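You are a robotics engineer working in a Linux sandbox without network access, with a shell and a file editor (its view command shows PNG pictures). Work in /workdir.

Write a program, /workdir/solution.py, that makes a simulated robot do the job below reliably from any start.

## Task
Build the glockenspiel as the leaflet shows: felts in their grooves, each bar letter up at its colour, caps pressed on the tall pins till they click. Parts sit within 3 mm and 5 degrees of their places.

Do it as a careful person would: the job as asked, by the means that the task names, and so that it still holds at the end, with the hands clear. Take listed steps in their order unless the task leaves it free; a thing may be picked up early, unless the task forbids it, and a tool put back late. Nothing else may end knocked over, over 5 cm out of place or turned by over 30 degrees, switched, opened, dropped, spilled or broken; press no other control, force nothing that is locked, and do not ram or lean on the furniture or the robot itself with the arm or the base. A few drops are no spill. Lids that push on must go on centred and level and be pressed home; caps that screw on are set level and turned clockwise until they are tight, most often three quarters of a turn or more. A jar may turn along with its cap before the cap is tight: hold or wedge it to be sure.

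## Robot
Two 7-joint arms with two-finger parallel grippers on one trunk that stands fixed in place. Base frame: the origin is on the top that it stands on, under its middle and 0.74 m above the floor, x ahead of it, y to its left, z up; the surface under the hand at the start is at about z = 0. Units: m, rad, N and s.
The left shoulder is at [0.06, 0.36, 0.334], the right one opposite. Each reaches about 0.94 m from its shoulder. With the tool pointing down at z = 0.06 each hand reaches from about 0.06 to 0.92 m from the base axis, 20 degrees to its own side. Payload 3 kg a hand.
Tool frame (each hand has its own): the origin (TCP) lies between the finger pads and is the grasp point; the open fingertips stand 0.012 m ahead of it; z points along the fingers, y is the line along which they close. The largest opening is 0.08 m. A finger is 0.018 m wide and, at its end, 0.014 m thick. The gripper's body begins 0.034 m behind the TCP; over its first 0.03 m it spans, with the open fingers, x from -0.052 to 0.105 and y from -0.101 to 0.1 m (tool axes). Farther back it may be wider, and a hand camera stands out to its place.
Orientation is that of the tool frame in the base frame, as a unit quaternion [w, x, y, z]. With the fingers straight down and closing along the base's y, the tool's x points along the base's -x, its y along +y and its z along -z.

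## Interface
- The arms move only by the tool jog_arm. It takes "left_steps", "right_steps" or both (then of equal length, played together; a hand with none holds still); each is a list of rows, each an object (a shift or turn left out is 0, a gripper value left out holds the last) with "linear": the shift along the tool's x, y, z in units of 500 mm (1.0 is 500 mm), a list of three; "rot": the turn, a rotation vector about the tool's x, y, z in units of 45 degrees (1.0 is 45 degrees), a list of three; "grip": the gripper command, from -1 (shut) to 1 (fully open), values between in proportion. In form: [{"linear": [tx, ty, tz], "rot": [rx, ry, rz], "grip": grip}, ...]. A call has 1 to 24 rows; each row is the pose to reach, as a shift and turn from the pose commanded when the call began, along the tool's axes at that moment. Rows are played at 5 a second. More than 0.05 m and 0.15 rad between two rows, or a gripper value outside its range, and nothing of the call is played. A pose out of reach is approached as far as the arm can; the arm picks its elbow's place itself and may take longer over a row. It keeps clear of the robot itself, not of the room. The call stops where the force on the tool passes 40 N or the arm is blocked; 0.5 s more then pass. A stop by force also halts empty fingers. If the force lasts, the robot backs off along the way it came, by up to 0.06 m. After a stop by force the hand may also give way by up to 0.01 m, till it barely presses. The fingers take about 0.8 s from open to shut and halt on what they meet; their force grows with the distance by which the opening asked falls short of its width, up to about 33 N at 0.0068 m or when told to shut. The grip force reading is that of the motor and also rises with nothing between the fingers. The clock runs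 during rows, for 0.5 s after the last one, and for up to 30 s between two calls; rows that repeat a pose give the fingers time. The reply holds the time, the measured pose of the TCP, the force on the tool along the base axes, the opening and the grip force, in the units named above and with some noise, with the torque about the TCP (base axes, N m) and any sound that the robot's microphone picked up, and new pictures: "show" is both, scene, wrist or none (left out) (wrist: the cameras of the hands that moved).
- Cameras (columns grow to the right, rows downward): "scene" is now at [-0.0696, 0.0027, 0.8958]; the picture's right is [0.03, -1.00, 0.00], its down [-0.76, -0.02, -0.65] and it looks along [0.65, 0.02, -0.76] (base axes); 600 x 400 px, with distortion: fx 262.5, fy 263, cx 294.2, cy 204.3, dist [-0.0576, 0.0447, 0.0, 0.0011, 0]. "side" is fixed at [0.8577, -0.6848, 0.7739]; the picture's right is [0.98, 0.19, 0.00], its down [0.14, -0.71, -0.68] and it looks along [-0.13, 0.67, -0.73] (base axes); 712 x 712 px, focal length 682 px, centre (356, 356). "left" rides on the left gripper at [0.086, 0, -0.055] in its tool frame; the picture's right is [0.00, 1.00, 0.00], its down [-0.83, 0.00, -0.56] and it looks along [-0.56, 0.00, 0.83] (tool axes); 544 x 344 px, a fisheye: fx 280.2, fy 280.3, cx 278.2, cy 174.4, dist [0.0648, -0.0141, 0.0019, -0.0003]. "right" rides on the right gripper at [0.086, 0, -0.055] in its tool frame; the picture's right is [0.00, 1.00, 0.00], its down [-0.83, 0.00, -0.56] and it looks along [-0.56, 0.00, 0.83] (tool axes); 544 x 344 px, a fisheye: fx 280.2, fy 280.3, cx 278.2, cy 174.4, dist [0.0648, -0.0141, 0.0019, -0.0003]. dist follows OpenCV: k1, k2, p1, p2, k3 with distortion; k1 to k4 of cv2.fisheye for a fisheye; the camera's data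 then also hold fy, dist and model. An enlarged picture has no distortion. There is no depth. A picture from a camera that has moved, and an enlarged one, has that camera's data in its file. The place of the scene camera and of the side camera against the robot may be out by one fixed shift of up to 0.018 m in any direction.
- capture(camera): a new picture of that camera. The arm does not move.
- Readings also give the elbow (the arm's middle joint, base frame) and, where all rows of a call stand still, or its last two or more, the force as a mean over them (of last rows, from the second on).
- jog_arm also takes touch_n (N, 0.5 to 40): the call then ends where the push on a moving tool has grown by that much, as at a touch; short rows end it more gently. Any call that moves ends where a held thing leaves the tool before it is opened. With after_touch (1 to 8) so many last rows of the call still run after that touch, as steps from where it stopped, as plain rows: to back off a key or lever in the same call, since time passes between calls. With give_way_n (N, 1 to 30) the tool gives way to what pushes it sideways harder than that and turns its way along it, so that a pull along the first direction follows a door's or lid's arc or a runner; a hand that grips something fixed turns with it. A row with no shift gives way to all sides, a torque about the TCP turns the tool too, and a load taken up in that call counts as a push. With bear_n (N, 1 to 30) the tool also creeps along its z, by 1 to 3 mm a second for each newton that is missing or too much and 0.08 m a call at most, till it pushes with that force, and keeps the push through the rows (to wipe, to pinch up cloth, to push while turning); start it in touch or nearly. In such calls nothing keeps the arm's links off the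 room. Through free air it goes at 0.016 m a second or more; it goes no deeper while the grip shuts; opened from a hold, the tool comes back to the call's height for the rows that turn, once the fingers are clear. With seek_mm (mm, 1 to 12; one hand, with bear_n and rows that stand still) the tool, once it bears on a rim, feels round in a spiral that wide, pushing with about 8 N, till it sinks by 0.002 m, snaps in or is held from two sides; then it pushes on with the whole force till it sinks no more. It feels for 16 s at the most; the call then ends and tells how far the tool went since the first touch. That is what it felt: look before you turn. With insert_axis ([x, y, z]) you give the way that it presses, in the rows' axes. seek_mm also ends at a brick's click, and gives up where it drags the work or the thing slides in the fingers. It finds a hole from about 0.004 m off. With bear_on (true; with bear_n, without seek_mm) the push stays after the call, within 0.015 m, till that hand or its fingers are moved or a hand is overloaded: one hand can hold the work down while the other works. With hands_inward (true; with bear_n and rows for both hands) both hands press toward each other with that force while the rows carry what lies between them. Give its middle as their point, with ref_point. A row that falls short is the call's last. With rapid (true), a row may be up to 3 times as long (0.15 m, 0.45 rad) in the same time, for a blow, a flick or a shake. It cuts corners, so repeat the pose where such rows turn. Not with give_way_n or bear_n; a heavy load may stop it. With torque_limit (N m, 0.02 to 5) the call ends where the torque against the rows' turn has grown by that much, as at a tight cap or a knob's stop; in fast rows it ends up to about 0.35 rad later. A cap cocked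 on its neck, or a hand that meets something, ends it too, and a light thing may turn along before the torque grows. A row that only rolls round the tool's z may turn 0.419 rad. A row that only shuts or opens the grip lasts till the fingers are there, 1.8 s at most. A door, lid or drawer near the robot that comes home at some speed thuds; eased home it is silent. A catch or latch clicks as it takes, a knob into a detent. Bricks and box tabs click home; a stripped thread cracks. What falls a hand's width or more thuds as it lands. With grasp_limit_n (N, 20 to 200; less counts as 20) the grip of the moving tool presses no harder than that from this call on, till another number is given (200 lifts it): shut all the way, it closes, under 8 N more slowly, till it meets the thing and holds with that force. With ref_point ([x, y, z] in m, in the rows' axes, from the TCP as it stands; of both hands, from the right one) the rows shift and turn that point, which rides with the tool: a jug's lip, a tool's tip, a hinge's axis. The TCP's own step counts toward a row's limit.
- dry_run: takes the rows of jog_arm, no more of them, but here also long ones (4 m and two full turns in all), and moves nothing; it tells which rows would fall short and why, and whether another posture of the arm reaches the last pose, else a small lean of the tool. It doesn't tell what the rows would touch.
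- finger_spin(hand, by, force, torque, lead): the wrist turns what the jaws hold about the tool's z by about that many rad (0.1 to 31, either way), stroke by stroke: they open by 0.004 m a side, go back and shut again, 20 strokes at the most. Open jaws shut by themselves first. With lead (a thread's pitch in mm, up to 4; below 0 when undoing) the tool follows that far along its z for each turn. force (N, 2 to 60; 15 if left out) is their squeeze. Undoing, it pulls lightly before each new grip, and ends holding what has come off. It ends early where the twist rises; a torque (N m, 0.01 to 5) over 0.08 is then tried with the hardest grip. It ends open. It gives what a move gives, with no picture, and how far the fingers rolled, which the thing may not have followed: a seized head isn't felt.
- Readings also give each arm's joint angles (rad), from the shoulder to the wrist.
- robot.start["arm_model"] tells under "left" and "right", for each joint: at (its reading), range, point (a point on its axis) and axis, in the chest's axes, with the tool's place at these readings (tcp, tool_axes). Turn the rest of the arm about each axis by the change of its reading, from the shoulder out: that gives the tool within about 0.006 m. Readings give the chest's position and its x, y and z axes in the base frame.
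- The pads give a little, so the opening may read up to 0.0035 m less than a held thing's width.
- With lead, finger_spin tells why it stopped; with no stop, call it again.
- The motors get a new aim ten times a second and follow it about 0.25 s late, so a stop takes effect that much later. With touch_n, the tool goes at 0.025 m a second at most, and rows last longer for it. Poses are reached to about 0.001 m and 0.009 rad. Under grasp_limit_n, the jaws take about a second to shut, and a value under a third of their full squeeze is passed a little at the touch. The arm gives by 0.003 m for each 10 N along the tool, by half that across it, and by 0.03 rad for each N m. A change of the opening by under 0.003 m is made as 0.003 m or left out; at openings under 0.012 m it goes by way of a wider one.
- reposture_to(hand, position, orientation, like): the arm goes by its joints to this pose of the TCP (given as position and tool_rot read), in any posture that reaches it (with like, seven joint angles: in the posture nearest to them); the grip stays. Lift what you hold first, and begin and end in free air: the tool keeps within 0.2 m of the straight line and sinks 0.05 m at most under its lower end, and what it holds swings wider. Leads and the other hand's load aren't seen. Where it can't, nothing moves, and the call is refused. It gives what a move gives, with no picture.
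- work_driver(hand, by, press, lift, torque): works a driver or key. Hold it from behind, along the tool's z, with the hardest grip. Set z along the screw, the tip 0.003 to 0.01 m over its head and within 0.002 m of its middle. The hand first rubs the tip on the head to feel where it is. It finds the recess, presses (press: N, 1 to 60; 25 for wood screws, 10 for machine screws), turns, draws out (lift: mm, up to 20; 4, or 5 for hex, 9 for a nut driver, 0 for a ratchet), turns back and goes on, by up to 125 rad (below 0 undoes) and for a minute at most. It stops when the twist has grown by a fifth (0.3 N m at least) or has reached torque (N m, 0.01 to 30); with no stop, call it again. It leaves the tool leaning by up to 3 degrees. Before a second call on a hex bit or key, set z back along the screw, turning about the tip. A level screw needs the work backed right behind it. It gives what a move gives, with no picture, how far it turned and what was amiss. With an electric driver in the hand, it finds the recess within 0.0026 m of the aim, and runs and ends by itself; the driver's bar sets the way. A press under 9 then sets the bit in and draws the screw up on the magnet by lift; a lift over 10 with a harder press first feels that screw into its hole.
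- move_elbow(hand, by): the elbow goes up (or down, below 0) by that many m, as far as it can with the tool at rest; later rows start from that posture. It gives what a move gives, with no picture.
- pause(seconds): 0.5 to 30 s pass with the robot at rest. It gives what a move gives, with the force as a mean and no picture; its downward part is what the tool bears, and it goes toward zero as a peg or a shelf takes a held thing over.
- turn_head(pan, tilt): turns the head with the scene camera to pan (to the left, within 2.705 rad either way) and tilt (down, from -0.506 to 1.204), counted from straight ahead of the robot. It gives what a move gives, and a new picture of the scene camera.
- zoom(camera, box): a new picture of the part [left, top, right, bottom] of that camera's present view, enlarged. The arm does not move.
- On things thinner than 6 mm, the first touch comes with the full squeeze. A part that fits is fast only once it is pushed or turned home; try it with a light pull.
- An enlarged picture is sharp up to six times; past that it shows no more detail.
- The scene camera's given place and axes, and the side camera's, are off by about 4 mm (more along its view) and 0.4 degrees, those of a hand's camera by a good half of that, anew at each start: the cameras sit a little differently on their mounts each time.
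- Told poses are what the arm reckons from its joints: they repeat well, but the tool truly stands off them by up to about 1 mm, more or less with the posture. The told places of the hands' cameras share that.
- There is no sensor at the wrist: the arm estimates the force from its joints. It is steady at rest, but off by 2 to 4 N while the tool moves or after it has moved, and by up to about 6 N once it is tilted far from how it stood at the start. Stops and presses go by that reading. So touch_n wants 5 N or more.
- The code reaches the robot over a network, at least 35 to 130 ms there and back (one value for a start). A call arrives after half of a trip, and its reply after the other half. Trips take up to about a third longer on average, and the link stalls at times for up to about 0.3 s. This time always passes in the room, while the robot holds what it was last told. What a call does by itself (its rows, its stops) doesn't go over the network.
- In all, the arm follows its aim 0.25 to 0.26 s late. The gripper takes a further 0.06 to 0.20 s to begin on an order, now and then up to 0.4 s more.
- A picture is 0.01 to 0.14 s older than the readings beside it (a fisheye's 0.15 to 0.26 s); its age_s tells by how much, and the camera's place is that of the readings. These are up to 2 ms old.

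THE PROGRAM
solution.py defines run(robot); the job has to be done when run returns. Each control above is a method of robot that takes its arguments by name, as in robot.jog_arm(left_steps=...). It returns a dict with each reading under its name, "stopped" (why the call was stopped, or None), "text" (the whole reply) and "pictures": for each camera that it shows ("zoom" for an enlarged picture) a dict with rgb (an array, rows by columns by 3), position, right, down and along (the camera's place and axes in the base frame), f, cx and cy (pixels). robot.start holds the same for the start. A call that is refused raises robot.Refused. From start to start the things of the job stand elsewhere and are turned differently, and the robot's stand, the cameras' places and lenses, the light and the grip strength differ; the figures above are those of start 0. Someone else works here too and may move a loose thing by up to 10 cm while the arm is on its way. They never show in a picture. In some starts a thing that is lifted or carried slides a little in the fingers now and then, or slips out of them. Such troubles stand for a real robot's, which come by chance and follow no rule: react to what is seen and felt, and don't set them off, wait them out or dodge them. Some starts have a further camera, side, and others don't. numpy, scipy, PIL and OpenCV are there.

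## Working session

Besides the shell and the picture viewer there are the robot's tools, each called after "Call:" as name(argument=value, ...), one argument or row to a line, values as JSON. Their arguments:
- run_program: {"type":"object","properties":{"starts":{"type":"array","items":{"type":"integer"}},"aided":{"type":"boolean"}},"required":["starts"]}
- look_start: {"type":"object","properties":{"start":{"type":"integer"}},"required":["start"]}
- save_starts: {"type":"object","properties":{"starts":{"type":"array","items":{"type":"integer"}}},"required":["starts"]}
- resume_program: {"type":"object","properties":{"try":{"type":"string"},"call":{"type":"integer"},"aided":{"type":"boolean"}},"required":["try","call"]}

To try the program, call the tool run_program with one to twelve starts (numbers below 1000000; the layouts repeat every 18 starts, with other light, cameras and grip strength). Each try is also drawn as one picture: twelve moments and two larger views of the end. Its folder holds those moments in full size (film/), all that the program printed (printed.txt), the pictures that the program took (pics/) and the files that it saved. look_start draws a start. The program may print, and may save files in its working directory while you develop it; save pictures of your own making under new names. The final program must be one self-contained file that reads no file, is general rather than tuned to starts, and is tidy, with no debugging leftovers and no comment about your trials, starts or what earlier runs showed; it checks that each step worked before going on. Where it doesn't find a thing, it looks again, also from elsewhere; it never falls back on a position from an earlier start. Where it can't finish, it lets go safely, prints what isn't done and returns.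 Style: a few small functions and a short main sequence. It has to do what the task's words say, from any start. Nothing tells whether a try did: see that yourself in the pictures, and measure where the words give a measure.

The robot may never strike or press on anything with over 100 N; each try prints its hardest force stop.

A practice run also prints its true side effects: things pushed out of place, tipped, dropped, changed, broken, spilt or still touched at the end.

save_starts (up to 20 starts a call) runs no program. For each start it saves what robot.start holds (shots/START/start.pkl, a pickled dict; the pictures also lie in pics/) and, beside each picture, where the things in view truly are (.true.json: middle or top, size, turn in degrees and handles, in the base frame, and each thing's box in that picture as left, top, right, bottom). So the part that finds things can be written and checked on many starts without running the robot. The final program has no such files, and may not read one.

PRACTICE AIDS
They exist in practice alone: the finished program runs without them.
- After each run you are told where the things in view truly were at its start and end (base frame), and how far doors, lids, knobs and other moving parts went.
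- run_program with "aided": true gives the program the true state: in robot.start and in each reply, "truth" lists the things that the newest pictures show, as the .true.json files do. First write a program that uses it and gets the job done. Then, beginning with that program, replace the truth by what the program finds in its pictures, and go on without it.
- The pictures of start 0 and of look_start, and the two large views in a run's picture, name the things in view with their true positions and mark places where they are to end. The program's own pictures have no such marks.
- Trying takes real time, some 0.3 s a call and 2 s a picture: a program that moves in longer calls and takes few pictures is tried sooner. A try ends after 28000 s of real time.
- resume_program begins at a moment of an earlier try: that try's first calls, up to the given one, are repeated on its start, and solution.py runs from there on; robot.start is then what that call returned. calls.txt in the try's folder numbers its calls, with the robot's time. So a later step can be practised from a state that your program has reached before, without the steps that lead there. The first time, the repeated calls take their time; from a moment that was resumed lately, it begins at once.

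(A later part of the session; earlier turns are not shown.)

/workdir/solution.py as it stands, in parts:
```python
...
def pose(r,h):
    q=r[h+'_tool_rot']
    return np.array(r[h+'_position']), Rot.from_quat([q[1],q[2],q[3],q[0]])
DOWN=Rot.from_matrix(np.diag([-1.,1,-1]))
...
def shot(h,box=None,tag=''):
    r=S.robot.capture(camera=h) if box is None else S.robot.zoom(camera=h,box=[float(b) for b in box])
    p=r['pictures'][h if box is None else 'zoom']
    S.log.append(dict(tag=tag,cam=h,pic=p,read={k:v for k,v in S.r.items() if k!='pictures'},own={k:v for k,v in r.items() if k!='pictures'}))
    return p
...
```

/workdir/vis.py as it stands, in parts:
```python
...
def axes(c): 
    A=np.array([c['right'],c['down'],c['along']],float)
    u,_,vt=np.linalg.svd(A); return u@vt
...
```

```bash
cd /workdir
cat > p1_base.py <<'EOF'
"""Builds the glockenspiel: two felts, eight bars from low C upward, then eight caps.

Poses are 4x4 matrices in the base frame. A hand's pose is its tool frame turned so that x is
ahead and z is up when the fingers point down; its camera then sits behind it, on the -x side.
A positive pitch raises the camera. Lengths are in metres, angles in degrees.
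"""
import cv2
import numpy as np
from numpy.linalg import inv, norm
from scipy.spatial.transform import Rotation
import pickle, time  #D

# The kit. The frame's origin is the middle of its top; x points from the tall pins to the short
# ones and y from low C to high C. Felts and bars lie along their x, a cap's closed end is its +z.
TRAY_TOP, FRAME_TOP = 0.012, 0.038
TRAY = (-0.112, 0.205, -0.400, 0.400)
FRAME = (0.139, 0.328)
NOTES = ("low C", "D", "E", "F", "G", "A", "B", "high C")
COLOURS = ((170, 35, 40), (215, 100, 40), (220, 175, 50), (60, 130, 65),
           (60, 140, 135), (55, 75, 150), (115, 65, 145), (230, 115, 150))
WOOD, BLUE, STEEL, RED = (175, 115, 60), (85, 100, 130), (150, 135, 135), (130, 30, 35)
NOTE_Y = (np.arange(8) - 3.5) * 0.036
PIN_X = 0.048 - 0.002 * np.arange(8)
TALL_PIN, SHORT_PIN, PIN_RADIUS, DOT_RADIUS = 0.0325, 0.0254, 0.0019, 0.00765
GROOVE_X, GROOVE_SLANT, GROOVE_WALL = 0.0285, np.degrees(np.arctan(1 / 18)), 0.005
FELT = np.array([0.290, 0.010, 0.014])
BARS = [np.array([0.175 * 2 ** (-step / 24), 0.024, 0.006]) for step in (0, 2, 4, 5, 7, 9, 11, 12)]
STICKER_RADIUS, HOLE_RADIUS = 0.0095, 0.0029
CAP_RADIUS, CAP_HEIGHT = 0.007, 0.017

# The hand, in its own frame.
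FLIP = np.diag([-1.0, 1, -1, 1])
FINGERTIP, FINGER_WIDTH, FINGER_THICKNESS = 0.012, 0.018, 0.014
CAMERA = np.array([[0, 0.8272, 0.5619, -0.086], [1, 0, 0, 0], [0, 0.5619, -0.8272, 0.055], [0, 0, 0, 1]])
NEAR_BOX = (122, 0, 422, 300)


class Stuck(Exception):
    """A step could not be done."""


# ---------------------------------------------------------------- geometry

def pose_at(xyz=(0, 0, 0), yaw=0, pitch=0, roll=0):
    pose = np.eye(4)
    pose[:3, :3] = Rotation.from_euler("ZYX", [yaw, pitch, roll], degrees=True).as_matrix()
    pose[:3, 3] = xyz
    return pose


def angles(pose):
    return Rotation.from_matrix(pose[:3, :3]).as_euler("ZYX", degrees=True)


def heading(vector):
    return np.degrees(np.arctan2(vector[1], vector[0]))


def wrap(angle, period=360):
    return (angle + period / 2) % period - period / 2


def raised(pose, height):
    return pose_at((0, 0, height)) @ pose


def nudged(pose, change):
    """The pose after a shift and a rotation vector (rad) along its own axes."""
    step = np.eye(4)
    step[:3, :3] = cv2.Rodrigues(np.array(change[3:], float))[0]
    step[:3, 3] = change[:3]
    return pose @ step


def difference(a, b):
    """Shift and rotation vector (rad) that lead from a to b, along the axes of a."""
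    step = inv(a) @ b
    return np.r_[step[:3, 3], Rotation.from_matrix(step[:3, :3]).as_rotvec()]


def place(pose, points):
    return np.asarray(points) @ pose[:3, :3].T + pose[:3, 3]


# ---------------------------------------------------------------- pictures

class View:
    """A picture of a hand's camera, with the camera's and the hand's pose."""

    def __init__(self, picture, mount, opening):
        told = np.eye(4)
        u, _, vt = np.linalg.svd(np.array([picture[k] for k in ("right", "down", "along")]).T)
        told[:3, :3], told[:3, 3] = u @ vt, picture["position"]
        self.hand, self.camera, self.opening = told @ inv(CAMERA), told @ mount, opening
        self.focal = np.array([picture["f"], picture.get("fy", picture["f"])])
        self.centre = np.array([picture["cx"], picture["cy"]]) - 0.5
        self.fisheye = picture["dist"] if picture.get("model") == "fisheye" else None
        self.log = np.log(cv2.GaussianBlur(np.float32(picture["rgb"]), (0, 0), 0.7) + 6)

    def project(self, points, camera=None):
        p = place(inv(self.camera if camera is None else camera), points)
        if self.fisheye is None:
            return self.centre + self.focal * p[..., :2] / np.maximum(p[..., 2:], 1e-3)
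        radius = norm(p[..., :2], axis=-1, keepdims=True) + 1e-12
        angle = np.arctan2(radius, p[..., 2:])
        bent = angle * np.polyval([*self.fisheye[::-1], 1], angle ** 2)
        return self.centre + self.focal * p[..., :2] * bent / radius

    def sample(self, pixels):
        return cv2.remap(self.log, np.float32(pixels), None, cv2.INTER_LINEAR, borderMode=cv2.BORDER_REPLICATE)

    def sees(self, points, margin=2):
        """Which points are in the picture and not behind the fingers or the gripper's body."""
        pixels = self.project(points)
        seen = np.all((pixels > margin) & (pixels < np.array(self.log.shape[1::-1]) - margin - 1), axis=-1)
        eye, p = CAMERA[:3, 3], place(inv(self.hand), points)
        for x in (-FINGER_WIDTH / 2, 0, FINGER_WIDTH / 2):
            share = (x - eye[0]) / np.maximum(p[..., :1] - eye[0], 1e-6)
            _, y, z = np.moveaxis(eye + share * (p - eye), -1, 0)
            out = np.abs(y) - self.opening / 2
            finger = (z > -FINGERTIP - 0.001) & (out > -0.002) & (out < 0.018 + 0.5 * np.maximum(z, 0))
            seen &= ~((share[..., 0] < 1) & (finger | (z > 0.022)))
        return seen

    def from_above(self, middle, size, pixel):
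        """The plane of a pose as a map of log colours (rows along x), and where that map is valid."""
        x, y = (np.arange(-(s / 2 // pixel), s / 2 // pixel + 1) * pixel for s in size)
        points = place(middle, np.stack(np.broadcast_arrays(x[:, None], y, 0), -1))
        return self.sample(self.project(points)), self.sees(points), points


# ---------------------------------------------------------------- outlines and their fit
# An outline is a table with a row for each point on an edge: the point, the edge's direction
# (anticlockwise round the thing, as seen) and the log colour of the inside less that of the
# outside, or zeros where that is unknown.

def edge_rows(points, directions, contrast):
    contrast = np.array(contrast, float) / (norm(contrast) or 1)
    return np.hstack(np.broadcast_arrays(points, directions, contrast[None]))


def line(a, b, count, contrast=(0, 0, 0)):
    a, b = np.array(a, float), np.array(b, float)
    return edge_rows(a + (np.arange(count)[:, None] + 0.5) / count * (b - a), (b - a) / norm(b - a), contrast)


def circle(middle, radius, count, contrast=(0, 0, 0)):
    turn = np.arange(count) * 2 * np.pi / count
    out = np.stack([np.cos(turn), np.sin(turn), 0 * turn], 1)
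    return edge_rows(middle + radius * out, np.cross([0, 0, 1], out), contrast)


def hue_step(inside, outside):
    step = np.log(np.array(inside, float) / outside)
    return step - step.mean()


def silhouette(corners, eye, spacing, contrast):
    """The outline of the convex body with these corners as it is seen from the eye."""
    ahead = -eye / norm(eye)
    right = np.cross(ahead, [0.01, 1, 0.02] if abs(ahead[1]) < 0.9 else [1, 0, 0])
    rays = corners - eye
    flat = rays @ np.array([right, np.cross(right, ahead)]).T / np.maximum(rays @ ahead, 1e-3)[:, None]
    hull = corners[cv2.convexHull(np.float32(flat), returnPoints=False)[:, 0]]
    return np.vstack([line(a, b, max(1, round(norm(b - a) / spacing)), contrast)
                      for a, b in zip(hull, np.roll(hull, -1, 0))])


def box_outline(size, eye, spacing, contrast, top_only=False):
    """The edges of a box that part a face turned to the eye from one turned away."""
    rows = []
    for axis in range(3):
        u, v = np.eye(3)[(axis + 1) % 3], np.eye(3)[(axis + 2) % 3]
        for a, b in ((u, v), (v, -u), (-u, -v), (-v, u)):
            middle = (a + b) * size / 2
            first, second = (eye - middle) @ a > 0, (eye - middle) @ b > 0
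            if first != second and not (top_only and middle[2] <= 0):
                half = np.eye(3)[axis] * size / 2 * (1 if first else -1)
                rows.append(line(middle - half, middle + half, max(6, round(size[axis] / spacing)), contrast))
    return np.vstack(rows)


def frame_outline(eye, notes=range(8)):
    rows = [circle((0, NOTE_Y[i], 0), DOT_RADIUS, 24, hue_step(COLOURS[i], WOOD)) for i in notes]
    for i in notes:
        for x, height in ((-PIN_X[i], TALL_PIN), (PIN_X[i], SHORT_PIN)):
            rows.append(circle((x, NOTE_Y[i], height), 0.001, 6))
    x, y = FRAME[0] / 2, FRAME[1] / 2
    corners = np.array([(x, -y, 0), (x, y, 0), (-x, y, 0), (-x, -y, 0)])
    for a, b in zip(corners, np.roll(corners, -1, 0)):
        if np.cross(b - a, eye - a)[2] > 0:
            rows.append(line(0.8 * a + 0.2 * b, 0.2 * a + 0.8 * b, 16, hue_step(WOOD, BLUE)))
    return np.vstack(rows)


def felt_outline(eye):
    return box_outline(FELT, eye, 0.004, (1, -1, 0))


def bar_outline(note):
    size = BARS[note]
    top = size[2] / 2
    marks = [circle((0, 0, top), STICKER_RADIUS, 24, hue_step(COLOURS[note], STEEL))]
    marks += [circle((side * PIN_X[note], 0, top), HOLE_RADIUS, 16) for side in (-1, 1)]
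    return lambda eye: np.vstack(marks + [box_outline(size, eye, 0.005, (0, 0, 0), top_only=True)])


def cap_outline(eye):
    rings = ((CAP_RADIUS, -CAP_HEIGHT / 2), (CAP_RADIUS, 0.0055), (0.0048, CAP_HEIGHT / 2))
    corners = np.vstack([circle((0, 0, z), radius, 32)[:, :3] for radius, z in rings])
    return silhouette(corners, eye, 0.0012, (-1, -1, -1))


def find_edges(view, outline, pose, reach):
    """Looks across each visible point of the outline, up to reach (m) away, for the best edge."""
    rows = outline(place(inv(pose), view.camera[:3, 3]))
    rows = rows[view.sees(place(pose, rows[:, :3]))]
    if len(rows) == 0:
        return np.zeros((0, 3)), np.zeros((0, 2)), np.zeros((0, 2)), np.zeros(0), np.zeros(0)
    points = place(pose, rows[:, :3])
    pixels = view.project(points)
    along = view.project(place(pose, rows[:, :3] + 1e-4 * rows[:, 3:6])) - pixels
    along /= norm(along, axis=1, keepdims=True) + 1e-12
    outward = along[:, ::-1] * (-1, 1)
    scale = view.focal[0] / norm(points - view.camera[:3, 3], axis=1)
    span = max(2.0, reach * np.median(scale))
    offsets = np.arange(-np.ceil(span) - 1, np.ceil(span) + 1.1, 0.5)
    probes = pixels[:, None] + offsets[:, None] * outward[:, None]
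    profile = sum(view.sample(probes + k * along[:, None]) for k in (-1.5, 0, 1.5)) / 3
    steps = profile[:, :-2] - profile[:, 2:]
    known = rows[:, 6:].any(axis=1, keepdims=True)
    strength = np.where(known, np.einsum("nkc,nc->nk", steps, rows[:, 6:]), norm(steps, axis=2))
    best = (strength * (1 - 0.5 * (offsets[1:-1] / offsets[-1]) ** 2))[:, 1:-1].argmax(axis=1) + 1
    before, peak, after = (strength[np.arange(len(rows)), best + k] for k in (-1, 0, 1))
    shift = offsets[best + 1] + 0.5 * np.clip(0.5 * (before - after) / np.minimum(before - 2 * peak + after, -1e-6), -1, 1)
    return rows[:, :3], pixels + shift[:, None] * outward, outward, np.clip(peak / 0.08, 0, 1), scale


def fit(views, outline, pose, spread, reaches, mount_spread=(0,) * 6):
    """Fits a pose, and if asked the camera's mount, to the edges in the views.

    spread is how far each of the pose's six values may be off (m, degrees). Returns the pose,
    the share of the outline that lies on edges, and the change of the mount.
    """
    spread = np.r_[spread, mount_spread] * np.tile([1, 1, 1, np.pi / 180, np.pi / 180, np.pi / 180], 2)
    free, change = np.flatnonzero(spread), np.zeros(12)
    cameras = [view.camera for view in views]

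    def misses(change):
        return np.concatenate([
            np.sum((view.project(place(nudged(pose, change[:6]), points), nudged(camera, change[6:])) - pixels) * outward, 1) / scale
            for view, camera, (points, pixels, outward, _, scale) in zip(views, cameras, edges)])

    for reach in reaches:
        edges = [find_edges(view, outline, nudged(pose, change[:6]), reach) for view in views]
        trust = np.concatenate([found[3] for found in edges])
        if len(trust) < 10:
            return pose, 0.0, np.zeros(6)
        noise = max(reach / 4, 0.00015)
        for _ in range(3):
            miss = misses(change)
            slope = np.stack([misses(change + 1e-6 * np.eye(12)[k]) - miss for k in free], 1) / 1e-6 * spread[free]
            weight = trust / (noise ** 2 + miss ** 2) / 4
            change[free] -= spread[free] * np.linalg.solve(
                slope.T @ (slope * weight[:, None]) + np.eye(len(free)),
                slope.T @ (weight * miss) + change[free] / spread[free])
        for view, camera in zip(views, cameras):
            view.camera = nudged(camera, change[6:])
    scale = np.concatenate([found[4] for found in edges])
    tolerance = np.maximum(0.0002, 0.7 / scale)
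    return nudged(pose, change[:6]), np.mean(trust * np.exp(-0.5 * (misses(change) / tolerance) ** 2)), change[6:]


# ---------------------------------------------------------------- the arms

class Arm:
    """One arm with its camera. Its poses are in the coordinates that this camera sees."""

    def __init__(self, robot, name):
        self.robot, self.name, self.side = robot, name, 1 if name == "left" else -1
        self.shoulder = np.array([0.06, 0.36 * self.side, 0.334])
        self.reading, self.bias, self.mount, self.frame = robot.start, np.zeros(3), np.eye(4), None

    @property
    def pose(self):
        w, *xyz = self.reading[self.name + "_tool_rot"]
        tool = pose_at(self.reading[self.name + "_position"] + self.bias)
        tool[:3, :3] = Rotation.from_quat([*xyz, w]).as_matrix()
        return tool @ FLIP

    @property
    def opening(self):
        return self.reading[self.name + "_width"]

    def play(self, path, opening=None, **options):
        """Runs through the poses of a path. False if the motion was stopped on the way."""
        start = self.pose
        for first in range(0, len(path), 20):
            rows = []
            for pose in path[first:first + 20]:
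                step = difference(start @ FLIP, pose @ FLIP)
                rows.append({"linear": list(step[:3] / 0.5), "rot": list(step[3:] / (np.pi / 4))})
                if opening is not None:
                    rows[-1]["grip"] = float(np.clip(opening / 0.04 - 1, -1, 1))
            self.reading = self.robot.jog_arm(**{self.name + "_steps": rows}, **options)
            trace(self, path, opening, options)  #D
            if self.reading["stopped"]:
                return False
            start = pose
        return True

    def go(self, *goals, opening=None, step=0.04, rest=0, **options):
        """Moves in straight lines through the goals and stays at the last for some rows."""
        path = [self.pose]
        for goal in goals:
            a, b = (np.r_[pose[:3, 3], angles(pose)] for pose in (path[-1], goal))
            count = int(max(norm(b[:3] - a[:3]) / step, np.abs(b[3:] - a[3:]).sum() / 8)) + 1
            path += [pose_at(c[:3], *c[3:]) for c in np.linspace(a, b, count + 1)[1:]]
        return self.play(path[1:] + path[-1:] * rest, opening, **options)

    def grip(self, opening):
        self.play([self.pose] * 2, opening)

    def look(self, box=None):
        """Takes a picture, enlarged if a box is given. The arm has to be at rest."""
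        if box is None:
            picture = self.robot.capture(camera=self.name)["pictures"][self.name]
        else:
            picture = self.robot.zoom(camera=self.name, box=[float(v) for v in box])["pictures"]["zoom"]
        view = View(picture, self.mount, self.opening)
        self.bias = view.hand[:3, 3] - self.reading[self.name + "_position"]
        keep(self, view, picture)  #D
        return view
EOF
cat > dbg.py <<'EOF'


# ---- debugging aids
LOG = []
NOTE = []
CALLS = [0]
def fmt(T):
    return f"({T[0,3]*1000:.1f} {T[1,3]*1000:.1f} {T[2,3]*1000:.1f} | {' '.join(f'{a:.2f}' for a in angles(T))})"
def fd(d):
    return '[' + ' '.join(f'{v*1000:.2f}' for v in d[:3]) + ' | ' + ' '.join(f'{np.degrees(v):.2f}' for v in d[3:]) + ']'
def say(*a):
    s = ' '.join(fmt(x) if isinstance(x, np.ndarray) and x.shape == (4, 4) else (f'{x:.4g}' if isinstance(x, float) else str(x)) for x in a)
    NOTE.append(s)
def trace(arm, path, opening, options):
    r = arm.reading
    extra = [l for l in r['text'].split('\n') if not l.startswith(('left', 'right', 'chest', 'head', 'time_s'))]
    say('   .', r['time_s'], arm.name[0], arm.pose, 'err', fd(difference(path[-1], arm.pose)), 'w', r[arm.name + '_width'], 'F', r[arm.name + '_ft_force'], options or '', '!! ' + ' / '.join(extra) if extra else '')
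def keep(arm, view, picture):
    view.number = len(LOG)
    LOG.append(dict(arm=arm.name, pic={k: v for k, v in picture.items() if k != 'rgb'}, mount=arm.mount.copy(), opening=arm.opening, frame=arm.frame, time=arm.reading['time_s'], fits=[]))
    say('   view', view.number, arm.name)
def mark(views, name, pose, score):
    for v in views:
        if hasattr(v, 'number') and v.number < len(LOG): LOG[v.number]['fits'].append((name, pose, score))
    say(' fit', name, [getattr(v, 'number', -1) for v in views], pose, f'{score:.2f}')
def dump():
    pickle.dump(LOG, open('log.pkl', 'wb'))
    open('trace.txt', 'w').write('\n'.join(NOTE) + '\n')
EOF
cat > p2_find.py <<'EOF'


# ---------------------------------------------------------------- finding things

def chroma(log):
    return np.stack([log[..., 0] - log[..., 1], log[..., 2] - log[..., 1]], -1).astype(np.float32)


def turned(image, yaw):
    middle = ((image.shape[1] - 1) / 2, (image.shape[0] - 1) / 2)
    return cv2.warpAffine(image, cv2.getRotationMatrix2D(middle, yaw, 1), image.shape[1::-1])


def grid(size, pixel):
    ticks = np.arange(-(size / 2 // pixel), size / 2 // pixel + 1) * pixel
    return np.meshgrid(ticks, ticks, indexing="ij")


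def spot_frame(view):
    """The frame's rough pose: the best match of its wood, its dots and the blue round it."""
    pixel = 0.002
    log, seen, points = view.from_above(pose_at((0.6, 0, FRAME_TOP)), (0.7, 0.9), pixel)
    x, y = grid(0.42, pixel)
    model = np.zeros(x.shape + (3,)) + BLUE
    model[(abs(x) < FRAME[0] / 2) & (abs(y) < FRAME[1] / 2)] = WOOD
    for colour, at in zip(COLOURS, NOTE_Y):
        model[np.hypot(x, y - at) < DOT_RADIUS] = colour
    inside = (abs(x) < FRAME[0] / 2 + 0.025) & (abs(y) < FRAME[1] / 2 + 0.025)
    model = chroma(np.log(model))
    model = (model - model[inside].mean(axis=0)) * inside[..., None]
    image = chroma(log)
    image = (image - image[seen].mean(axis=0)) * seen[..., None]
    best = []
    for yaw in range(-60, 61, 3):
        score = cv2.matchTemplate(image, turned(model, yaw), cv2.TM_CCORR) / np.sum(model ** 2)
        row, column = np.unravel_index(score.argmax(), score.shape)
        best.append((score.max(), yaw, row + len(x) // 2, column + len(x) // 2))
    score, yaw, row, column = max(best)
    return pose_at(points[row, column], yaw), score


def find_frame(arm):
    for x, y in ((0.58, 0.04), (0.66, 0.15), (0.52, -0.05)):
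        arm.go(pose_at((x, y * arm.side, 0.28), pitch=12), rest=3)
        view = arm.look()
        frame, match = spot_frame(view)
        frame, score, _ = fit([view], frame_outline, frame, (0.01, 0.01, 0, 0, 0, 3), (0.008, 0.006, 0.004, 0.002))
        mark([view], 'frame', frame, score); say('match', float(match))  #D
        if score > 0.4:
            return frame
    raise Stuck("the frame was not found")


def calibrate(arm, frame):
    """Looks at the frame from several sides to learn its exact pose and how the camera sits."""
    views = []
    for x, y, z, yaw, pitch in ((0, 0, 0.13, 0, 25), (0, -0.03, 0.09, -90, 0), (0, 0.03, 0.09, 90, 0),
                                (0.02, -0.08, 0.09, 0, 0), (0.02, 0.08, 0.09, 0, 0)):
        arm.go(frame @ pose_at((x, y * arm.side, z), yaw * arm.side, pitch), rest=3)
        views.append(arm.look(NEAR_BOX))
    frame, score, change = fit(views, frame_outline, frame, (0.005, 0.005, 0.0005, 0, 0, 2),
                               (0.005, 0.005, 0.003, 0.002, 0.001, 0.0006), (0.003,) * 3 + (0.4,) * 3)
    mark(views, 'frame', frame, score); say('mount', fd(change))  #D
    if score < 0.4:
        raise Stuck("the frame could not be measured")
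    arm.frame, arm.mount = frame, nudged(arm.mount, change)
EOF
cat > t1.py <<'EOF'
import pickle
exec(open('p1_base.py').read()+open('dbg.py').read()+open('p2_find.py').read())
L=[l['pic'] for l in pickle.load(open('runs/004_start9/log.pkl','rb')) if l['tag']=='frame'][1::2]
for sel in ([5,7,12,0,2],[5,8,11,1,4],range(13)):
    V=[View(L[i],np.eye(4),0.08) for i in sel]
    t=time.time()
    frame,score,ch=fit(V,frame_outline,pose_at((0.597,0.007,0.038),1),(0.005,0.005,0.0005,0,0,2),(0.005,0.005,0.003,0.002,0.001,0.0006),(0.003,)*3+(0.4,)*3)
    print(fmt(frame),score,fd(ch),time.time()-t)
for s in (0,1,5,10,11):
    st=pickle.load(open(f'shots/{s}/start.pkl','rb'))
    for h in ('left','right'):
        v=View(st['pictures'][h],np.eye(4),0.08); t=time.time()
        f,m=spot_frame(v); f2,sc,_=fit([v], frame_outline, f, (0.01, 0.01, 0, 0, 0, 3), (0.008, 0.006, 0.004, 0.002))
        print(s,h,fmt(f),m,fmt(f2),sc,time.time()-t)
EOF
python3 t1.py
```

```text
(594.2 9.4 38.1 | -0.02 0.00 0.00) 0.6737495919970531 [-0.14 -0.27 2.67 | -0.11 -0.14 0.05] 0.1188352108001709
(594.3 9.3 38.6 | -0.11 0.00 0.00) 0.6551733927189122 [0.26 -0.09 2.31 | -0.13 -0.24 0.14] 0.12075638771057129
(594.2 9.4 38.6 | 0.02 0.00 0.00) 0.6430598057924075 [0.05 -0.10 2.28 | -0.13 -0.18 0.01] 0.30084681510925293
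0 left (596.0 16.0 38.0 | 0.00 0.00 0.00) 0.5423867 (597.6 10.2 38.0 | 0.03 0.00 0.00) 0.5061384122327254 0.3392179012298584
0 right (594.0 8.0 38.0 | 0.00 0.00 0.00) 0.5478534 (596.1 11.6 38.0 | 0.02 0.00 0.00) 0.6404753482068584 0.3265566825866699
1 left (598.0 -36.0 38.0 | 0.00 0.00 0.00) 0.5776323 (597.7 -38.7 38.0 | -0.33 0.00 0.00) 0.555785836027206 0.32334280014038086
1 right (592.0 -68.0 38.0 | 0.00 0.00 0.00) 0.3885358 (592.0 -73.2 38.0 | 0.05 0.00 0.00) 0.4283632009868099 0.31241583824157715
5 left (596.0 -40.0 38.0 | 0.00 0.00 0.00) 0.54037166 (596.6 -41.1 38.0 | 0.16 0.00 0.00) 0.6450729283149832 0.31377410888671875
5 right (594.0 -40.0 38.0 | 0.00 0.00 0.00) 0.53086776 (596.7 -37.3 38.0 | 0.26 0.00 0.00) 0.5972490483261291 0.3053247928619385
10 left (638.0 208.0 38.0 | 51.00 0.00 0.00) 0.06764699 (638.0 208.0 38.0 | 51.00 0.00 0.00) 0.0 0.2959010601043701
10 right (644.0 -40.0 38.0 | 0.00 0.00 0.00) 0.5361106 (645.9 -37.3 38.0 | 0.06 0.00 0.00) 0.5725079706450336 0.31128406524658203
11 left (590.0 60.0 38.0 | 0.00 0.00 0.00) 0.55249834 (591.7 57.6 38.0 | 0.11 0.00 0.00) 0.5868983321745516 0.31484198570251465
11 right (590.0 58.0 38.0 | 0.00 0.00 0.00) 0.5500701 (592.5 59.4 38.0 | 0.23 0.00 0.00) 0.5721411837866313 0.31654810905456543
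```

```bash
cd /workdir; cat > build.py <<'EOF'
import sys,re
final=len(sys.argv)>1 and sys.argv[1]=='final'
last=sys.argv[1] if len(sys.argv)>1 and not final else None
parts=['p1_base.py']+([] if final else ['dbg.py'])+['p2_find.py','p3_job.py']+([last] if last else [])
import os
s=''.join(open(p).read() for p in parts if os.path.exists(p))
if final:
    s=''.join(l for l in s.splitlines(True) if not l.rstrip().endswith('#D'))
else:
    s+='''

_run = run
def run(robot):
    try:
        _run(robot)
    finally:
        dump()
'''
open('solution.py','w').write(s); compile(s,'solution.py','exec'); print(len(s.splitlines()),'lines')
EOF
cat > e4.py <<'EOF'

def settle(arm, goal, tries=2):
    for _ in range(tries):
        arm.go(goal, rest=3)
def held(arm, outline, guess, name, spread=(0.003,0.0005,0.002,1,2,1)):
    v=arm.look(NEAR_BOX)
    p,s,_=fit([v],outline,v.hand@guess,spread,(0.004,0.002,0.001,0.0006))
    mark([v],name,p,s); say('  in hand',inv(v.hand)@p)
    return v,inv(v.hand)@p
def run(robot):
    L,R=Arm(robot,'left'),Arm(robot,'right')
    L.go(pose_at((0.5,0.5,0.3)))
    calibrate(R,find_frame(R))
    for X,side,trials in ((0.722,-1,[(0,0.0012,0,1.5),(0,0.002,0,1.5),(0.002,0,0,1.5),(0,0,0.6,1.5),(0,0,0,1.5)]),(0.769,1,[(0,0,0.6,0),(0,0.0012,0,0),(0,0,0,0)])):
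        felt=pose_at((X,0.01,0.019),90)
        G=pose_at((-0.072,0,0.012))
        R.go(raised(felt@G,0.06),opening=0.026,rest=3)
        v=R.look(NEAR_BOX); felt,s,_=fit([v],felt_outline,felt,(0.005,0.005,0.001,0,0,2),(0.005,0.003,0.001,0.0006)); mark([v],'felt',felt,s)
        R.go(felt@G,step=0.02,rest=2); R.grip(0); R.go(raised(felt@G,0.06),step=0.02)
        seat=R.frame@pose_at((side*GROOVE_X,0,0.007),90+side*GROOVE_SLANT)
        H=inv(G)
        R.go(raised(seat@G,0.04),step=0.025)
        for dx,dy,dyaw,pitch in trials:
            say('TRIAL',dx,dy,dyaw,pitch)
            R.go(raised(seat@G,0.012),step=0.01,rest=3)
            v,H=held(R,felt_outline,H,'felt')
            f,s,_=fit([v],frame_outline,R.frame,(0.001,0.001,0,0,0,0.1),(0.002,0.001,0.0006)); mark([v],'frame',f,s)
            seat=f@pose_at((side*GROOVE_X,0,0.007),90+side*GROOVE_SLANT)
            end=pose_at((-0.145,0,-0.007))
            goal=lambda pitch:seat@end@pose_at((-dx,dy,0),dyaw,-pitch)@inv(end)@inv(H)
            settle(R,raised(goal(pitch),0.007))
            R.go(raised(goal(pitch),0.0003),step=0.002,touch_n=8,rest=2)
            v,H2=held(R,felt_outline,H,'felt'); say('  vs seat',inv(seat)@v.hand@H2)
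            if pitch:
                R.go(raised(goal(0),-0.0005),step=0.001,touch_n=8,rest=2)
                v,H2=held(R,felt_outline,H,'felt'); say('  vs seat',inv(seat)@v.hand@H2)
        R.grip(0.018); R.go(raised(R.pose,0.06),step=0.02,rest=3)
        v=R.look(NEAR_BOX); p,s,_=fit([v],felt_outline,seat,(0.002,0.002,0.003,0,1,1),(0.003,0.001,0.0006)); mark([v],'felt',p,s); say('  vs seat',inv(seat)@p)
    for note,X in ((0,0.63),(1,0.52)):
        bar=pose_at((X,-0.28,0.024),90); G=pose_at((0,0,0.008)); O=bar_outline(note)
        R.go(raised(bar@G,0.06),opening=0.04,rest=3)
        v=R.look(NEAR_BOX); bar,s,_=fit([v],O,bar,(0.005,0.005,0.003,1,1,2),(0.005,0.003,0.001,0.0006)); mark([v],f'bar{note}',bar,s)
        R.go(bar@G,step=0.02,rest=2); R.grip(0); R.go(raised(bar@G,0.07),step=0.02)
        seat=R.frame@pose_at((0,NOTE_Y[note],0.017)); H=inv(G)
        R.go(raised(seat@G,0.035),step=0.025)
        for dy in ((0.0015,0.003,0) if note==0 else (0,)):
            say('TRIAL',dy)
            R.go(raised(seat@G,0.023),step=0.01,rest=3)
            v,H=held(R,O,H,f'bar{note}')
            f,s,_=fit([v],lambda e:frame_outline(e,range(note+1,8)),R.frame,(0.001,0.001,0,0,0,0.1),(0.002,0.001,0.0006)); mark([v],'frame',f,s)
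            goal=seat@pose_at((0,dy,0))@inv(H)
            settle(R,raised(goal,0.021),1)
            R.go(raised(goal,0.003),step=0.003,touch_n=6,rest=2)
            v,H2=held(R,O,H,f'bar{note}'); say('  vs seat',inv(seat)@v.hand@H2)
        R.grip(0.03); R.go(raised(R.pose,0.05),step=0.02,rest=3)
        v=R.look(NEAR_BOX); p,s,_=fit([v],O,seat,(0.002,0.002,0.003,1,1,1),(0.003,0.001,0.0006)); mark([v],f'bar{note}',p,s); say('  vs seat',inv(seat)@p)
    R.go(pose_at((0.6,-0.2,0.25),pitch=15),opening=0.08,rest=3); R.look()
    for c in ([0.775,-0.194,0.019],[0.81,-0.222,0.007],[0.795,-0.354,0.019],[0.707,-0.4,0.007]):
        for yaw in (0,60):
            R.go(pose_at(np.add(c,(0,0,0.06)),yaw),rest=3)
            R.look((228,130,328,230))
EOF
python3 build.py e4.py
```

```text
496 lines
```

Call:
run_program(
  starts=[0],
)

```text
start 0: the program ran to its end; ended at 184 s after 146 calls; force stops 0; side effects: none; picture: runs/006_start0/film.png
truly, at the start (base frame, m): felt strip middle [0.722, 0.01, 0.019], turned 90.0 degrees; felt strip middle [0.769, 0.01, 0.019], turned 90.0 degrees; low c chime bar middle [0.63, -0.28, 0.024], turned -180.0 degrees; d chime bar middle [0.52, -0.28, 0.024], turned -180.0 degrees; e chime bar middle [0.685, -0.28, 0.024], turned 180.0 degrees; f chime bar middle [0.575, -0.28, 0.024], turned -180.0 degrees; g chime bar middle [0.63, 0.3, 0.024], turned -180.0 degrees; a chime bar middle [0.52, 0.3, 0.024], turned -180.0 degrees; b chime bar middle [0.685, 0.3, 0.024], turned -180.0 degrees; high c chime bar middle [0.575, 0.3, 0.024], turned -180.0 degrees; pin cap middle [0.775, -0.194, 0.019], turned 129.0 degrees; pin cap middle [0.81, -0.222, 0.007], turned 117.0 degrees; pin cap middle [0.795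, -0.354, 0.019], turned 130.0 degrees; pin cap middle [0.707, -0.4, 0.007], turned -4.0 degrees; pin cap middle [0.758, 0.21, 0.021], turned -90.0 degrees; pin cap middle [0.826, 0.244, 0.007], turned 110.0 degrees
truly, at the end (base frame, m): felt strip middle [0.581, 0.007, 0.046], turned 87.0 degrees; felt strip middle [0.624, 0.007, 0.048], turned 93.0 degrees; low c chime bar middle [0.596, -0.117, 0.058], turned 90.0 degrees; d chime bar middle [0.596, -0.08, 0.058], turned 90.0 degrees; e chime bar middle [0.685, -0.28, 0.024], turned 180.0 degrees; f chime bar middle [0.575, -0.28, 0.024], turned -180.0 degrees; g chime bar middle [0.63, 0.3, 0.024], turned -180.0 degrees; a chime bar middle [0.52, 0.3, 0.024], turned -180.0 degrees; b chime bar middle [0.685, 0.3, 0.024], turned -180.0 degrees; high c chime bar middle [0.575, 0.3, 0.024], turned -180.0 degrees; pin cap middle [0.775, -0.194, 0.019], turned 129.0 degrees; pin cap middle [0.81, -0.222, 0.007], turned 117.0 degrees; pin cap middle [0.795, -0.354, 0.019], turned 130.0 degrees; pin cap middle [0.707, -0.4, 0.007], turned -4.0 degrees; pin cap middle [0.758, 0.21, 0.021], turned -90.0 degrees; pin cap middle [0.826, 0.244, 0.007], turned 110.0 degrees
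```

```bash
cd /workdir; grep -v "^   view" runs/006_start0/trace.txt | grep -v "^   \..*\] *$" | sed 's/stopped in row//; s/the commanded pose now.*//; s/: the force on the tool changed by as much as was asked//' | cut -c1-190 | head -120
```

```text
 fit frame [0] (595.4 11.0 38.0 | -0.15 0.00 0.00) 0.59
match 0.5649
 fit frame [1, 2, 3, 4, 5] (596.3 10.9 39.0 | 0.03 0.00 0.00) 0.65
mount [0.06 -0.03 2.16 | -0.18 0.06 -0.15]
 fit felt [6] (723.3 12.3 19.2 | 90.02 0.00 0.00) 0.74
TRIAL 0 0.0012 0 1.5
 fit felt [7] (568.8 14.2 55.7 | 86.77 -5.50 0.32) 0.67
  in hand (74.8 -0.1 -14.6 | -0.14 -5.43 0.25)
 fit frame [7] (596.2 10.7 39.0 | 0.02 0.00 0.00) 0.64
   . 41 r (562.5 -62.8 69.4 | 87.15 3.48 -0.33) err [0.24 -0.01 -0.29 | -0.10 -0.45 0.19] w 0.0081 F [0.2, -0.1, 1.3] {'touch_n': 8} 
 fit felt [8] (566.8 10.8 50.1 | 86.74 -2.79 0.01) 0.70
  in hand (74.7 -0.3 -14.4 | -0.34 -6.27 0.29)
  vs seat (0.0 0.9 4.1 | -0.10 -2.79 0.01)
   . 42.8 r (562.8 -62.2 68.0 | 86.99 4.78 -0.21) err [-0.09 -0.32 0.94 | 0.03 -0.65 0.03] w 0.0081 F [0.2, 0.0, 1.8] {'touch_n': 8} 
 fit felt [9] (566.7 10.4 46.4 | 86.65 -1.65 -0.01) 0.77
  in hand (74.5 -0.3 -15.5 | -0.34 -6.42 0.17)
  vs seat (-0.3 1.0 0.4 | -0.19 -1.65 -0.01)
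TRIAL 0 0.002 0 1.5
 fit felt [10] (567.9 12.9 52.5 | 86.74 -5.92 0.08) 0.76
  in hand (74.5 -0.1 -15.4 | -0.29 -6.91 0.25)
 fit frame [10] (596.1 10.6 39.0 | 0.04 0.00 0.00) 0.66
   . 49.2 r (562.1 -62.1 73.1 | 86.99 4.94 -0.21) err [0.01 -0.37 0.69 | 0.03 -0.47 -0.13] w 0.0081 F [-1.2, 0.4, 1.0] {'touch_n': 8} 
 fit felt [11] (566.1 11.0 50.9 | 86.79 -2.09 0.07) 0.77
  in hand (74.6 -0.1 -16.1 | -0.24 -7.00 0.30)
  vs seat (0.3 1.5 4.9 | -0.07 -2.09 0.07)
   . 51.1 r (561.8 -62.3 69.7 | 86.99 6.65 -0.18) err [-1.04 -0.11 -0.14 | 0.06 -0.26 -0.13] w 0.0081 F [1.4, 0.0, 2.9] {'touch_n': 8} 
 fit felt [12] (565.6 9.2 43.7 | 86.76 -0.50 0.13) 0.74
  in hand (74.4 -0.1 -17.4 | -0.24 -7.20 0.38)
  vs seat (-1.5 1.9 -2.3 | -0.10 -0.50 0.13)
TRIAL 0.002 0 0 1.5
 fit felt [13] (566.7 13.0 49.9 | 86.90 -6.13 0.29) 0.82
  in hand (74.3 -0.1 -17.4 | -0.25 -7.15 0.23)
 fit frame [13] (596.0 10.4 39.0 | 0.03 0.00 0.00) 0.71
   . 57.5 r (563.2 -63.7 74.4 | 87.06 5.51 -0.30) err [0.32 0.36 -0.32 | -0.10 -0.14 -0.01] w 0.0081 F [-0.8, 1.6, -0.3] {'touch_n': 8} 
 fit felt [14] (566.9 8.7 48.5 | 86.98 -1.50 -0.26) 0.81
  in hand (74.5 -0.0 -18.7 | -0.18 -6.95 -0.00)
  vs seat (-1.7 0.5 2.5 | 0.13 -1.50 -0.26)
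   . 59.2 r (563.6 -63.0 71.9 | 87.12 7.45 -0.51) err [0.09 0.01 -0.13 | -0.32 0.30 0.05] w 0.0081 F [0.5, 0.7, 0.9] {'touch_n': 8} 
 fit felt [15] (567.7 8.3 44.2 | 86.90 0.79 -0.14) 0.76
  in hand (74.5 -0.1 -18.1 | -0.21 -6.64 0.31)
  vs seat (-2.0 -0.3 -1.8 | 0.05 0.79 -0.14)
TRIAL 0 0 0.6 1.5
 fit felt [16] (567.2 13.1 52.2 | 86.63 -7.19 0.07) 0.78
  in hand (74.5 0.0 -18.5 | -0.14 -7.08 -0.06)
 fit frame [16] (595.9 10.9 39.0 | 0.03 0.00 0.00) 0.67
   . 65.8 r (562.7 -61.9 75.1 | 87.73 5.68 0.05) err [-0.23 0.14 -0.70 | -0.03 0.10 0.13] w 0.0081 F [-1.1, 0.0, 0.5] {'touch_n': 8} 
 fit felt [17] (565.8 10.2 48.1 | 87.50 -1.02 -0.10) 0.82
  in hand (74.7 0.0 -19.6 | -0.13 -6.74 -0.24)
  vs seat (-0.7 1.5 2.1 | 0.65 -1.02 -0.10)
   . 67.6 r (563.5 -60.6 73.5 | 87.18 6.98 0.32) err [0.10 -0.63 0.50 | 0.29 -0.10 -0.42] w 0.0081 F [-0.2, 2.2, -1.0] {'touch_n': 8} 
 fit felt [18] (566.8 11.2 45.0 | 87.04 0.38 0.11) 0.84
  in hand (74.6 -0.1 -19.5 | -0.18 -6.59 -0.24)
  vs seat (0.4 0.6 -0.9 | 0.19 0.38 0.11)
TRIAL 0 0 0 1.5
 fit felt [19] (566.9 13.2 50.0 | 86.80 -6.33 -0.34) 0.78
  in hand (74.6 0.0 -19.5 | -0.12 -6.46 -0.30)
 fit frame [19] (595.8 10.6 39.0 | 0.04 0.00 0.00) 0.65
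   . 73.8 r (563.4 -62.2 76.2 | 86.76 4.87 0.19) err [-0.07 0.27 0.28 | -0.10 -0.09 -0.25] w 0.0081 F [-1.7, 2.4, -0.7] {'touch_n': 8} 
 fit felt [20] (567.4 10.5 49.7 | 86.74 -1.49 -0.29) 0.83
  in hand (74.7 0.1 -20.2 | -0.09 -6.38 -0.49)
  vs seat (-0.1 -0.1 3.7 | -0.12 -1.49 -0.29)
   . 75.7 r (563.9 -61.2 73.5 | 87.08 6.57 0.08) err [0.05 -0.26 0.25 | -0.25 0.11 0.07] w 0.0081 F [-0.9, 0.1, -0.2] {'touch_n': 8} 
 fit felt [21] (567.2 10.3 44.3 | 87.04 0.11 -0.16) 0.83
  in hand (74.8 0.1 -20.6 | -0.08 -6.38 -0.27)
  vs seat (-0.3 0.1 -1.7 | 0.18 0.11 -0.16)
 fit felt [22] (566.8 9.9 45.2 | 86.86 -0.15 0.00) 0.15
  vs seat (-0.6 0.5 -0.7 | -0.00 -0.15 0.00)
 fit felt [23] (770.2 12.5 19.7 | 90.01 0.00 0.00) 0.77
TRIAL 0 0 0.6 0
 fit felt [24] (625.5 12.3 55.1 | 92.93 -5.35 -0.08) 0.62
  in hand (74.1 0.0 -14.5 | -0.17 -5.53 -0.07)
 fit frame [24] (596.0 10.2 39.0 | 0.13 0.00 0.00) 0.53
   . 94.7 r (628.4 -61.9 68.5 | 94.22 5.27 -0.05) err [0.01 -0.19 0.75 | -0.15 -0.25 0.13] w 0.0081 F [-1.9, 1.2, 3.1] {'touch_n': 8} 
 fit felt [25] (623.0 9.9 44.6 | 94.06 -1.65 -0.33) 0.85
  in hand (73.6 0.0 -17.1 | -0.18 -6.92 -0.22)
  vs seat (-0.3 1.5 -1.3 | 0.76 -1.65 -0.33)
TRIAL 0 0.0012 0 0
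 fit felt [26] (624.5 11.4 50.4 | 93.02 -5.94 0.26) 0.78
  in hand (73.7 -0.1 -17.2 | -0.23 -6.93 0.09)
 fit frame [26] (595.9 10.5 39.0 | 0.13 0.00 0.00) 0.53
   . 101.1 r (627.3 -60.3 72.9 | 93.65 6.66 -0.11) err [0.02 0.19 0.72 | -0.06 -0.27 0.12] w 0.0081 F [-1.8, 0.9, 2.2] {'touch_n': 8} 
 fit felt [27] (622.6 10.7 45.9 | 93.43 -0.08 -0.20) 0.80
  in hand (73.7 -0.0 -18.7 | -0.18 -6.66 -0.10)
  vs seat (0.1 1.8 -0.1 | 0.12 -0.08 -0.20)
TRIAL 0 0 0 0
 fit felt [28] (625.0 11.6 50.4 | 92.96 -6.38 0.02) 0.83
  in hand (73.8 0.0 -18.4 | -0.15 -6.64 -0.04)
 fit frame [28] (595.8 10.6 39.0 | 0.14 0.00 0.00) 0.47
   . 107.4 r (628.5 -60.5 72.7 | 93.48 6.58 -0.21) err [-0.06 0.22 -0.43 | -0.26 -0.06 0.00] w 0.0081 F [-0.1, 1.0, -0.2] {'touch_n': 8} 
 fit felt [29] (624.4 10.6 44.5 | 93.31 0.37 -0.20) 0.82
  in hand (73.9 -0.0 -19.8 | -0.19 -6.21 -0.07)
  vs seat (-0.0 -0.1 -1.5 | -0.01 0.37 -0.20)
 fit felt [30] (625.2 10.3 42.8 | 93.22 -0.17 0.00) 0.64
  vs seat (-0.4 -0.9 -3.2 | -0.10 -0.17 0.00)
 fit bar0 [31] (631.3 -279.4 24.7 | 90.02 0.13 -0.16) 0.86
TRIAL 0.0015
 fit bar0 [32] (595.8 -115.5 78.8 | -0.08 -0.94 -0.08) 0.76
  in hand (-0.4 0.2 -7.7 | -0.02 -0.98 0.02)
 fit frame [32] (596.5 10.9 39.0 | 0.03 0.00 0.00) 0.49
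   . 126.2 r (597.1 -114.4 69.2 | 0.23 1.03 -0.11) err [0.15 -0.60 2.54 | -0.09 0.05 0.18] w 0.0232 F [-1.7, 0.5, -0.4] {'touch_n': 6} !!  8 (right hand); 
 fit bar0 [33] (596.7 -114.2 61.2 | 0.21 -0.50 -0.11) 0.74
  in hand (-0.4 0.2 -7.7 | -0.03 -1.47 0.05)
  vs seat (0.4 0.9 5.2 | 0.18 -0.50 -0.11)
TRIAL 0.003
 fit bar0 [34] (595.8 -115.4 79.2 | 0.25 -1.12 -0.08) 0.76
  in hand (-0.4 0.2 -7.7 | -0.01 -1.30 0.04)
 fit frame [34] (596.3 10.9 39.0 | 0.01 0.00 0.00) 0.50
   . 130.8 r (596.4 -111.5 81.4 | -0.12 1.03 -0.12) err [-0.81 0.77 14.77 | -0.08 -0.27 -0.15] w 0.0232 F [-1.9, 0.8, -1.8] {'touch_n': 6} !!  3 (right hand); 
 fit bar0 [35] (596.2 -111.9 73.8 | -0.13 1.20 -0.06) 0.76
  in hand (-0.4 0.2 -7.6 | -0.01 0.21 0.06)
  vs seat (-0.1 3.2 17.8 | -0.16 1.20 -0.06)
TRIAL 0
 fit bar0 [36] (596.2 -114.2 79.4 | -0.11 0.28 0.41) 0.76
  in hand (-0.4 0.2 -7.6 | -0.01 0.24 0.05)
 fit frame [36] (596.2 10.9 39.0 | 0.00 0.00 0.00) 0.46
   . 136.1 r (597.2 -115.8 70.7 | 0.23 -0.69 -0.12) err [0.47 -0.51 4.15 | -0.07 -0.45 0.19] w 0.0229 F [-0.1, 1.4, -1.8] {'touch_n': 6} !!  8 (right hand); 
 fit bar0 [37] (596.8 -116.0 60.3 | 0.10 -3.11 -0.16) 0.75
  in hand (-0.5 0.1 -10.6 | -0.13 -2.39 -0.04)
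  vs seat (0.5 -0.9 4.3 | 0.06 -3.11 -0.16)
 fit bar0 [38] (596.9 -115.8 58.6 | 0.16 -2.23 -0.13) 0.67
```

```bash
cd /workdir; cat > show.py <<'EOF'
# usage: show.py run cols scale n1 n2 ... (n with suffix r = raw, no overlay)
import sys,glob,pickle,os
from PIL import Image
exec(open('/workdir/p1_base.py').read()+open('/workdir/dbg.py').read()+open('/workdir/p2_find.py').read())
def load(run):
    d=glob.glob(f'/workdir/runs/{int(run):03d}_*')[0]
    L=pickle.load(open(d+'/log.pkl','rb'))
    fs=sorted((f for f in glob.glob(d+'/pics/*.png') if not os.path.basename(f).startswith('000_')),key=lambda f:int(os.path.basename(f).split('_')[0]))
    assert len(fs)==len(L),(len(fs),len(L))
    def view(n):
        l=L[n]; pic=dict(l['pic'],rgb=np.array(Image.open(fs[n]).convert('RGB')))
        v=View(pic,l['mount'],l['opening']); v.rgb=pic['rgb']; v.info=l; v.number=10**6
        return v
    return L,view
def outline_of(name):
    return {'frame':frame_outline,'felt':felt_outline,'cap':cap_outline}.get(name) or bar_outline(int(name[3]))
def draw(v,fits,sc,gamma=0.7,text=''):
    im=cv2.resize((255*(v.rgb/255)**gamma).astype(np.uint8),None,fx=sc,fy=sc,interpolation=cv2.INTER_AREA if sc<1 else cv2.INTER_CUBIC)
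    for name,pose,score in fits:
        rows=outline_of(name)(place(inv(pose),v.camera[:3,3])); P=place(pose,rows[:,:3]); P=P[v.sees(P)]
        for u in (v.project(P)+0.5)*sc-0.5: cv2.circle(im,(int(u[0]*16),int(u[1]*16)),10,(0,255,0) if name!='frame' else (0,255,255),-1,cv2.LINE_AA,4)
        text+=f' {name}:{score:.2f}'
    cv2.putText(im,text,(2,14),0,0.45,(255,255,0),1)
    return im
def montage(ims,cols,out='/workdir/tmp/m1.png'):
    w=max(i.shape[1] for i in ims);h=max(i.shape[0] for i in ims)
    W=np.zeros((h*((len(ims)+cols-1)//cols),w*cols,3),np.uint8)
    for k,i in enumerate(ims): W[k//cols*h:k//cols*h+i.shape[0],k%cols*w:k%cols*w+i.shape[1]]=i
    Image.fromarray(W).save(out)
if __name__=='__main__':
    L,view=load(sys.argv[1]); ims=[]
    for a in sys.argv[4:]:
        v=view(int(a.rstrip('r'))); ims.append(draw(v,[] if a.endswith('r') else v.info['fits'],float(sys.argv[3]),text=a))
    montage(ims,int(sys.argv[2]))
EOF
python3 show.py 6 4 0.8 6 7 21 22 29 30 32 42; tail -25 runs/006_start0/trace.txt | cut -c1-150 | head -8
```

```text
  in hand (-0.3 0.2 -7.1 | -0.17 -0.76 -0.03)
  vs seat (0.2 0.5 10.9 | -0.13 -0.15 -0.17)
   . 156.7 r (596.9 -78.8 74.1 | 0.11 0.57 -0.11) err [-0.00 -0.00 0.10 | -0.00 -0.00 -0.00] w 0.0304 F [-0.3, 0.4, 0.3]  
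   . 158.5 r (596.6 -79.0 123.9 | 0.11 0.57 -0.11) err [-0.30 -0.20 -0.20 | 0.00 0.00 -0.00] w 0.0304 F [-1.1, 0.8, -0.3]  
   view 42 right
 fit bar1 [42] (596.9 -79.0 58.7 | -0.06 -2.52 0.03) 0.80
  vs seat (0.5 0.2 2.8 | -0.09 -2.52 0.03)
   . 160.8 r (600.1 -200.6 250.1 | 0.02 14.93 0.12) err [0.08 -0.59 0.09 | 0.11 -0.07 0.01] w 0.08 F [-0.8, 2.2, -0.5]  
```

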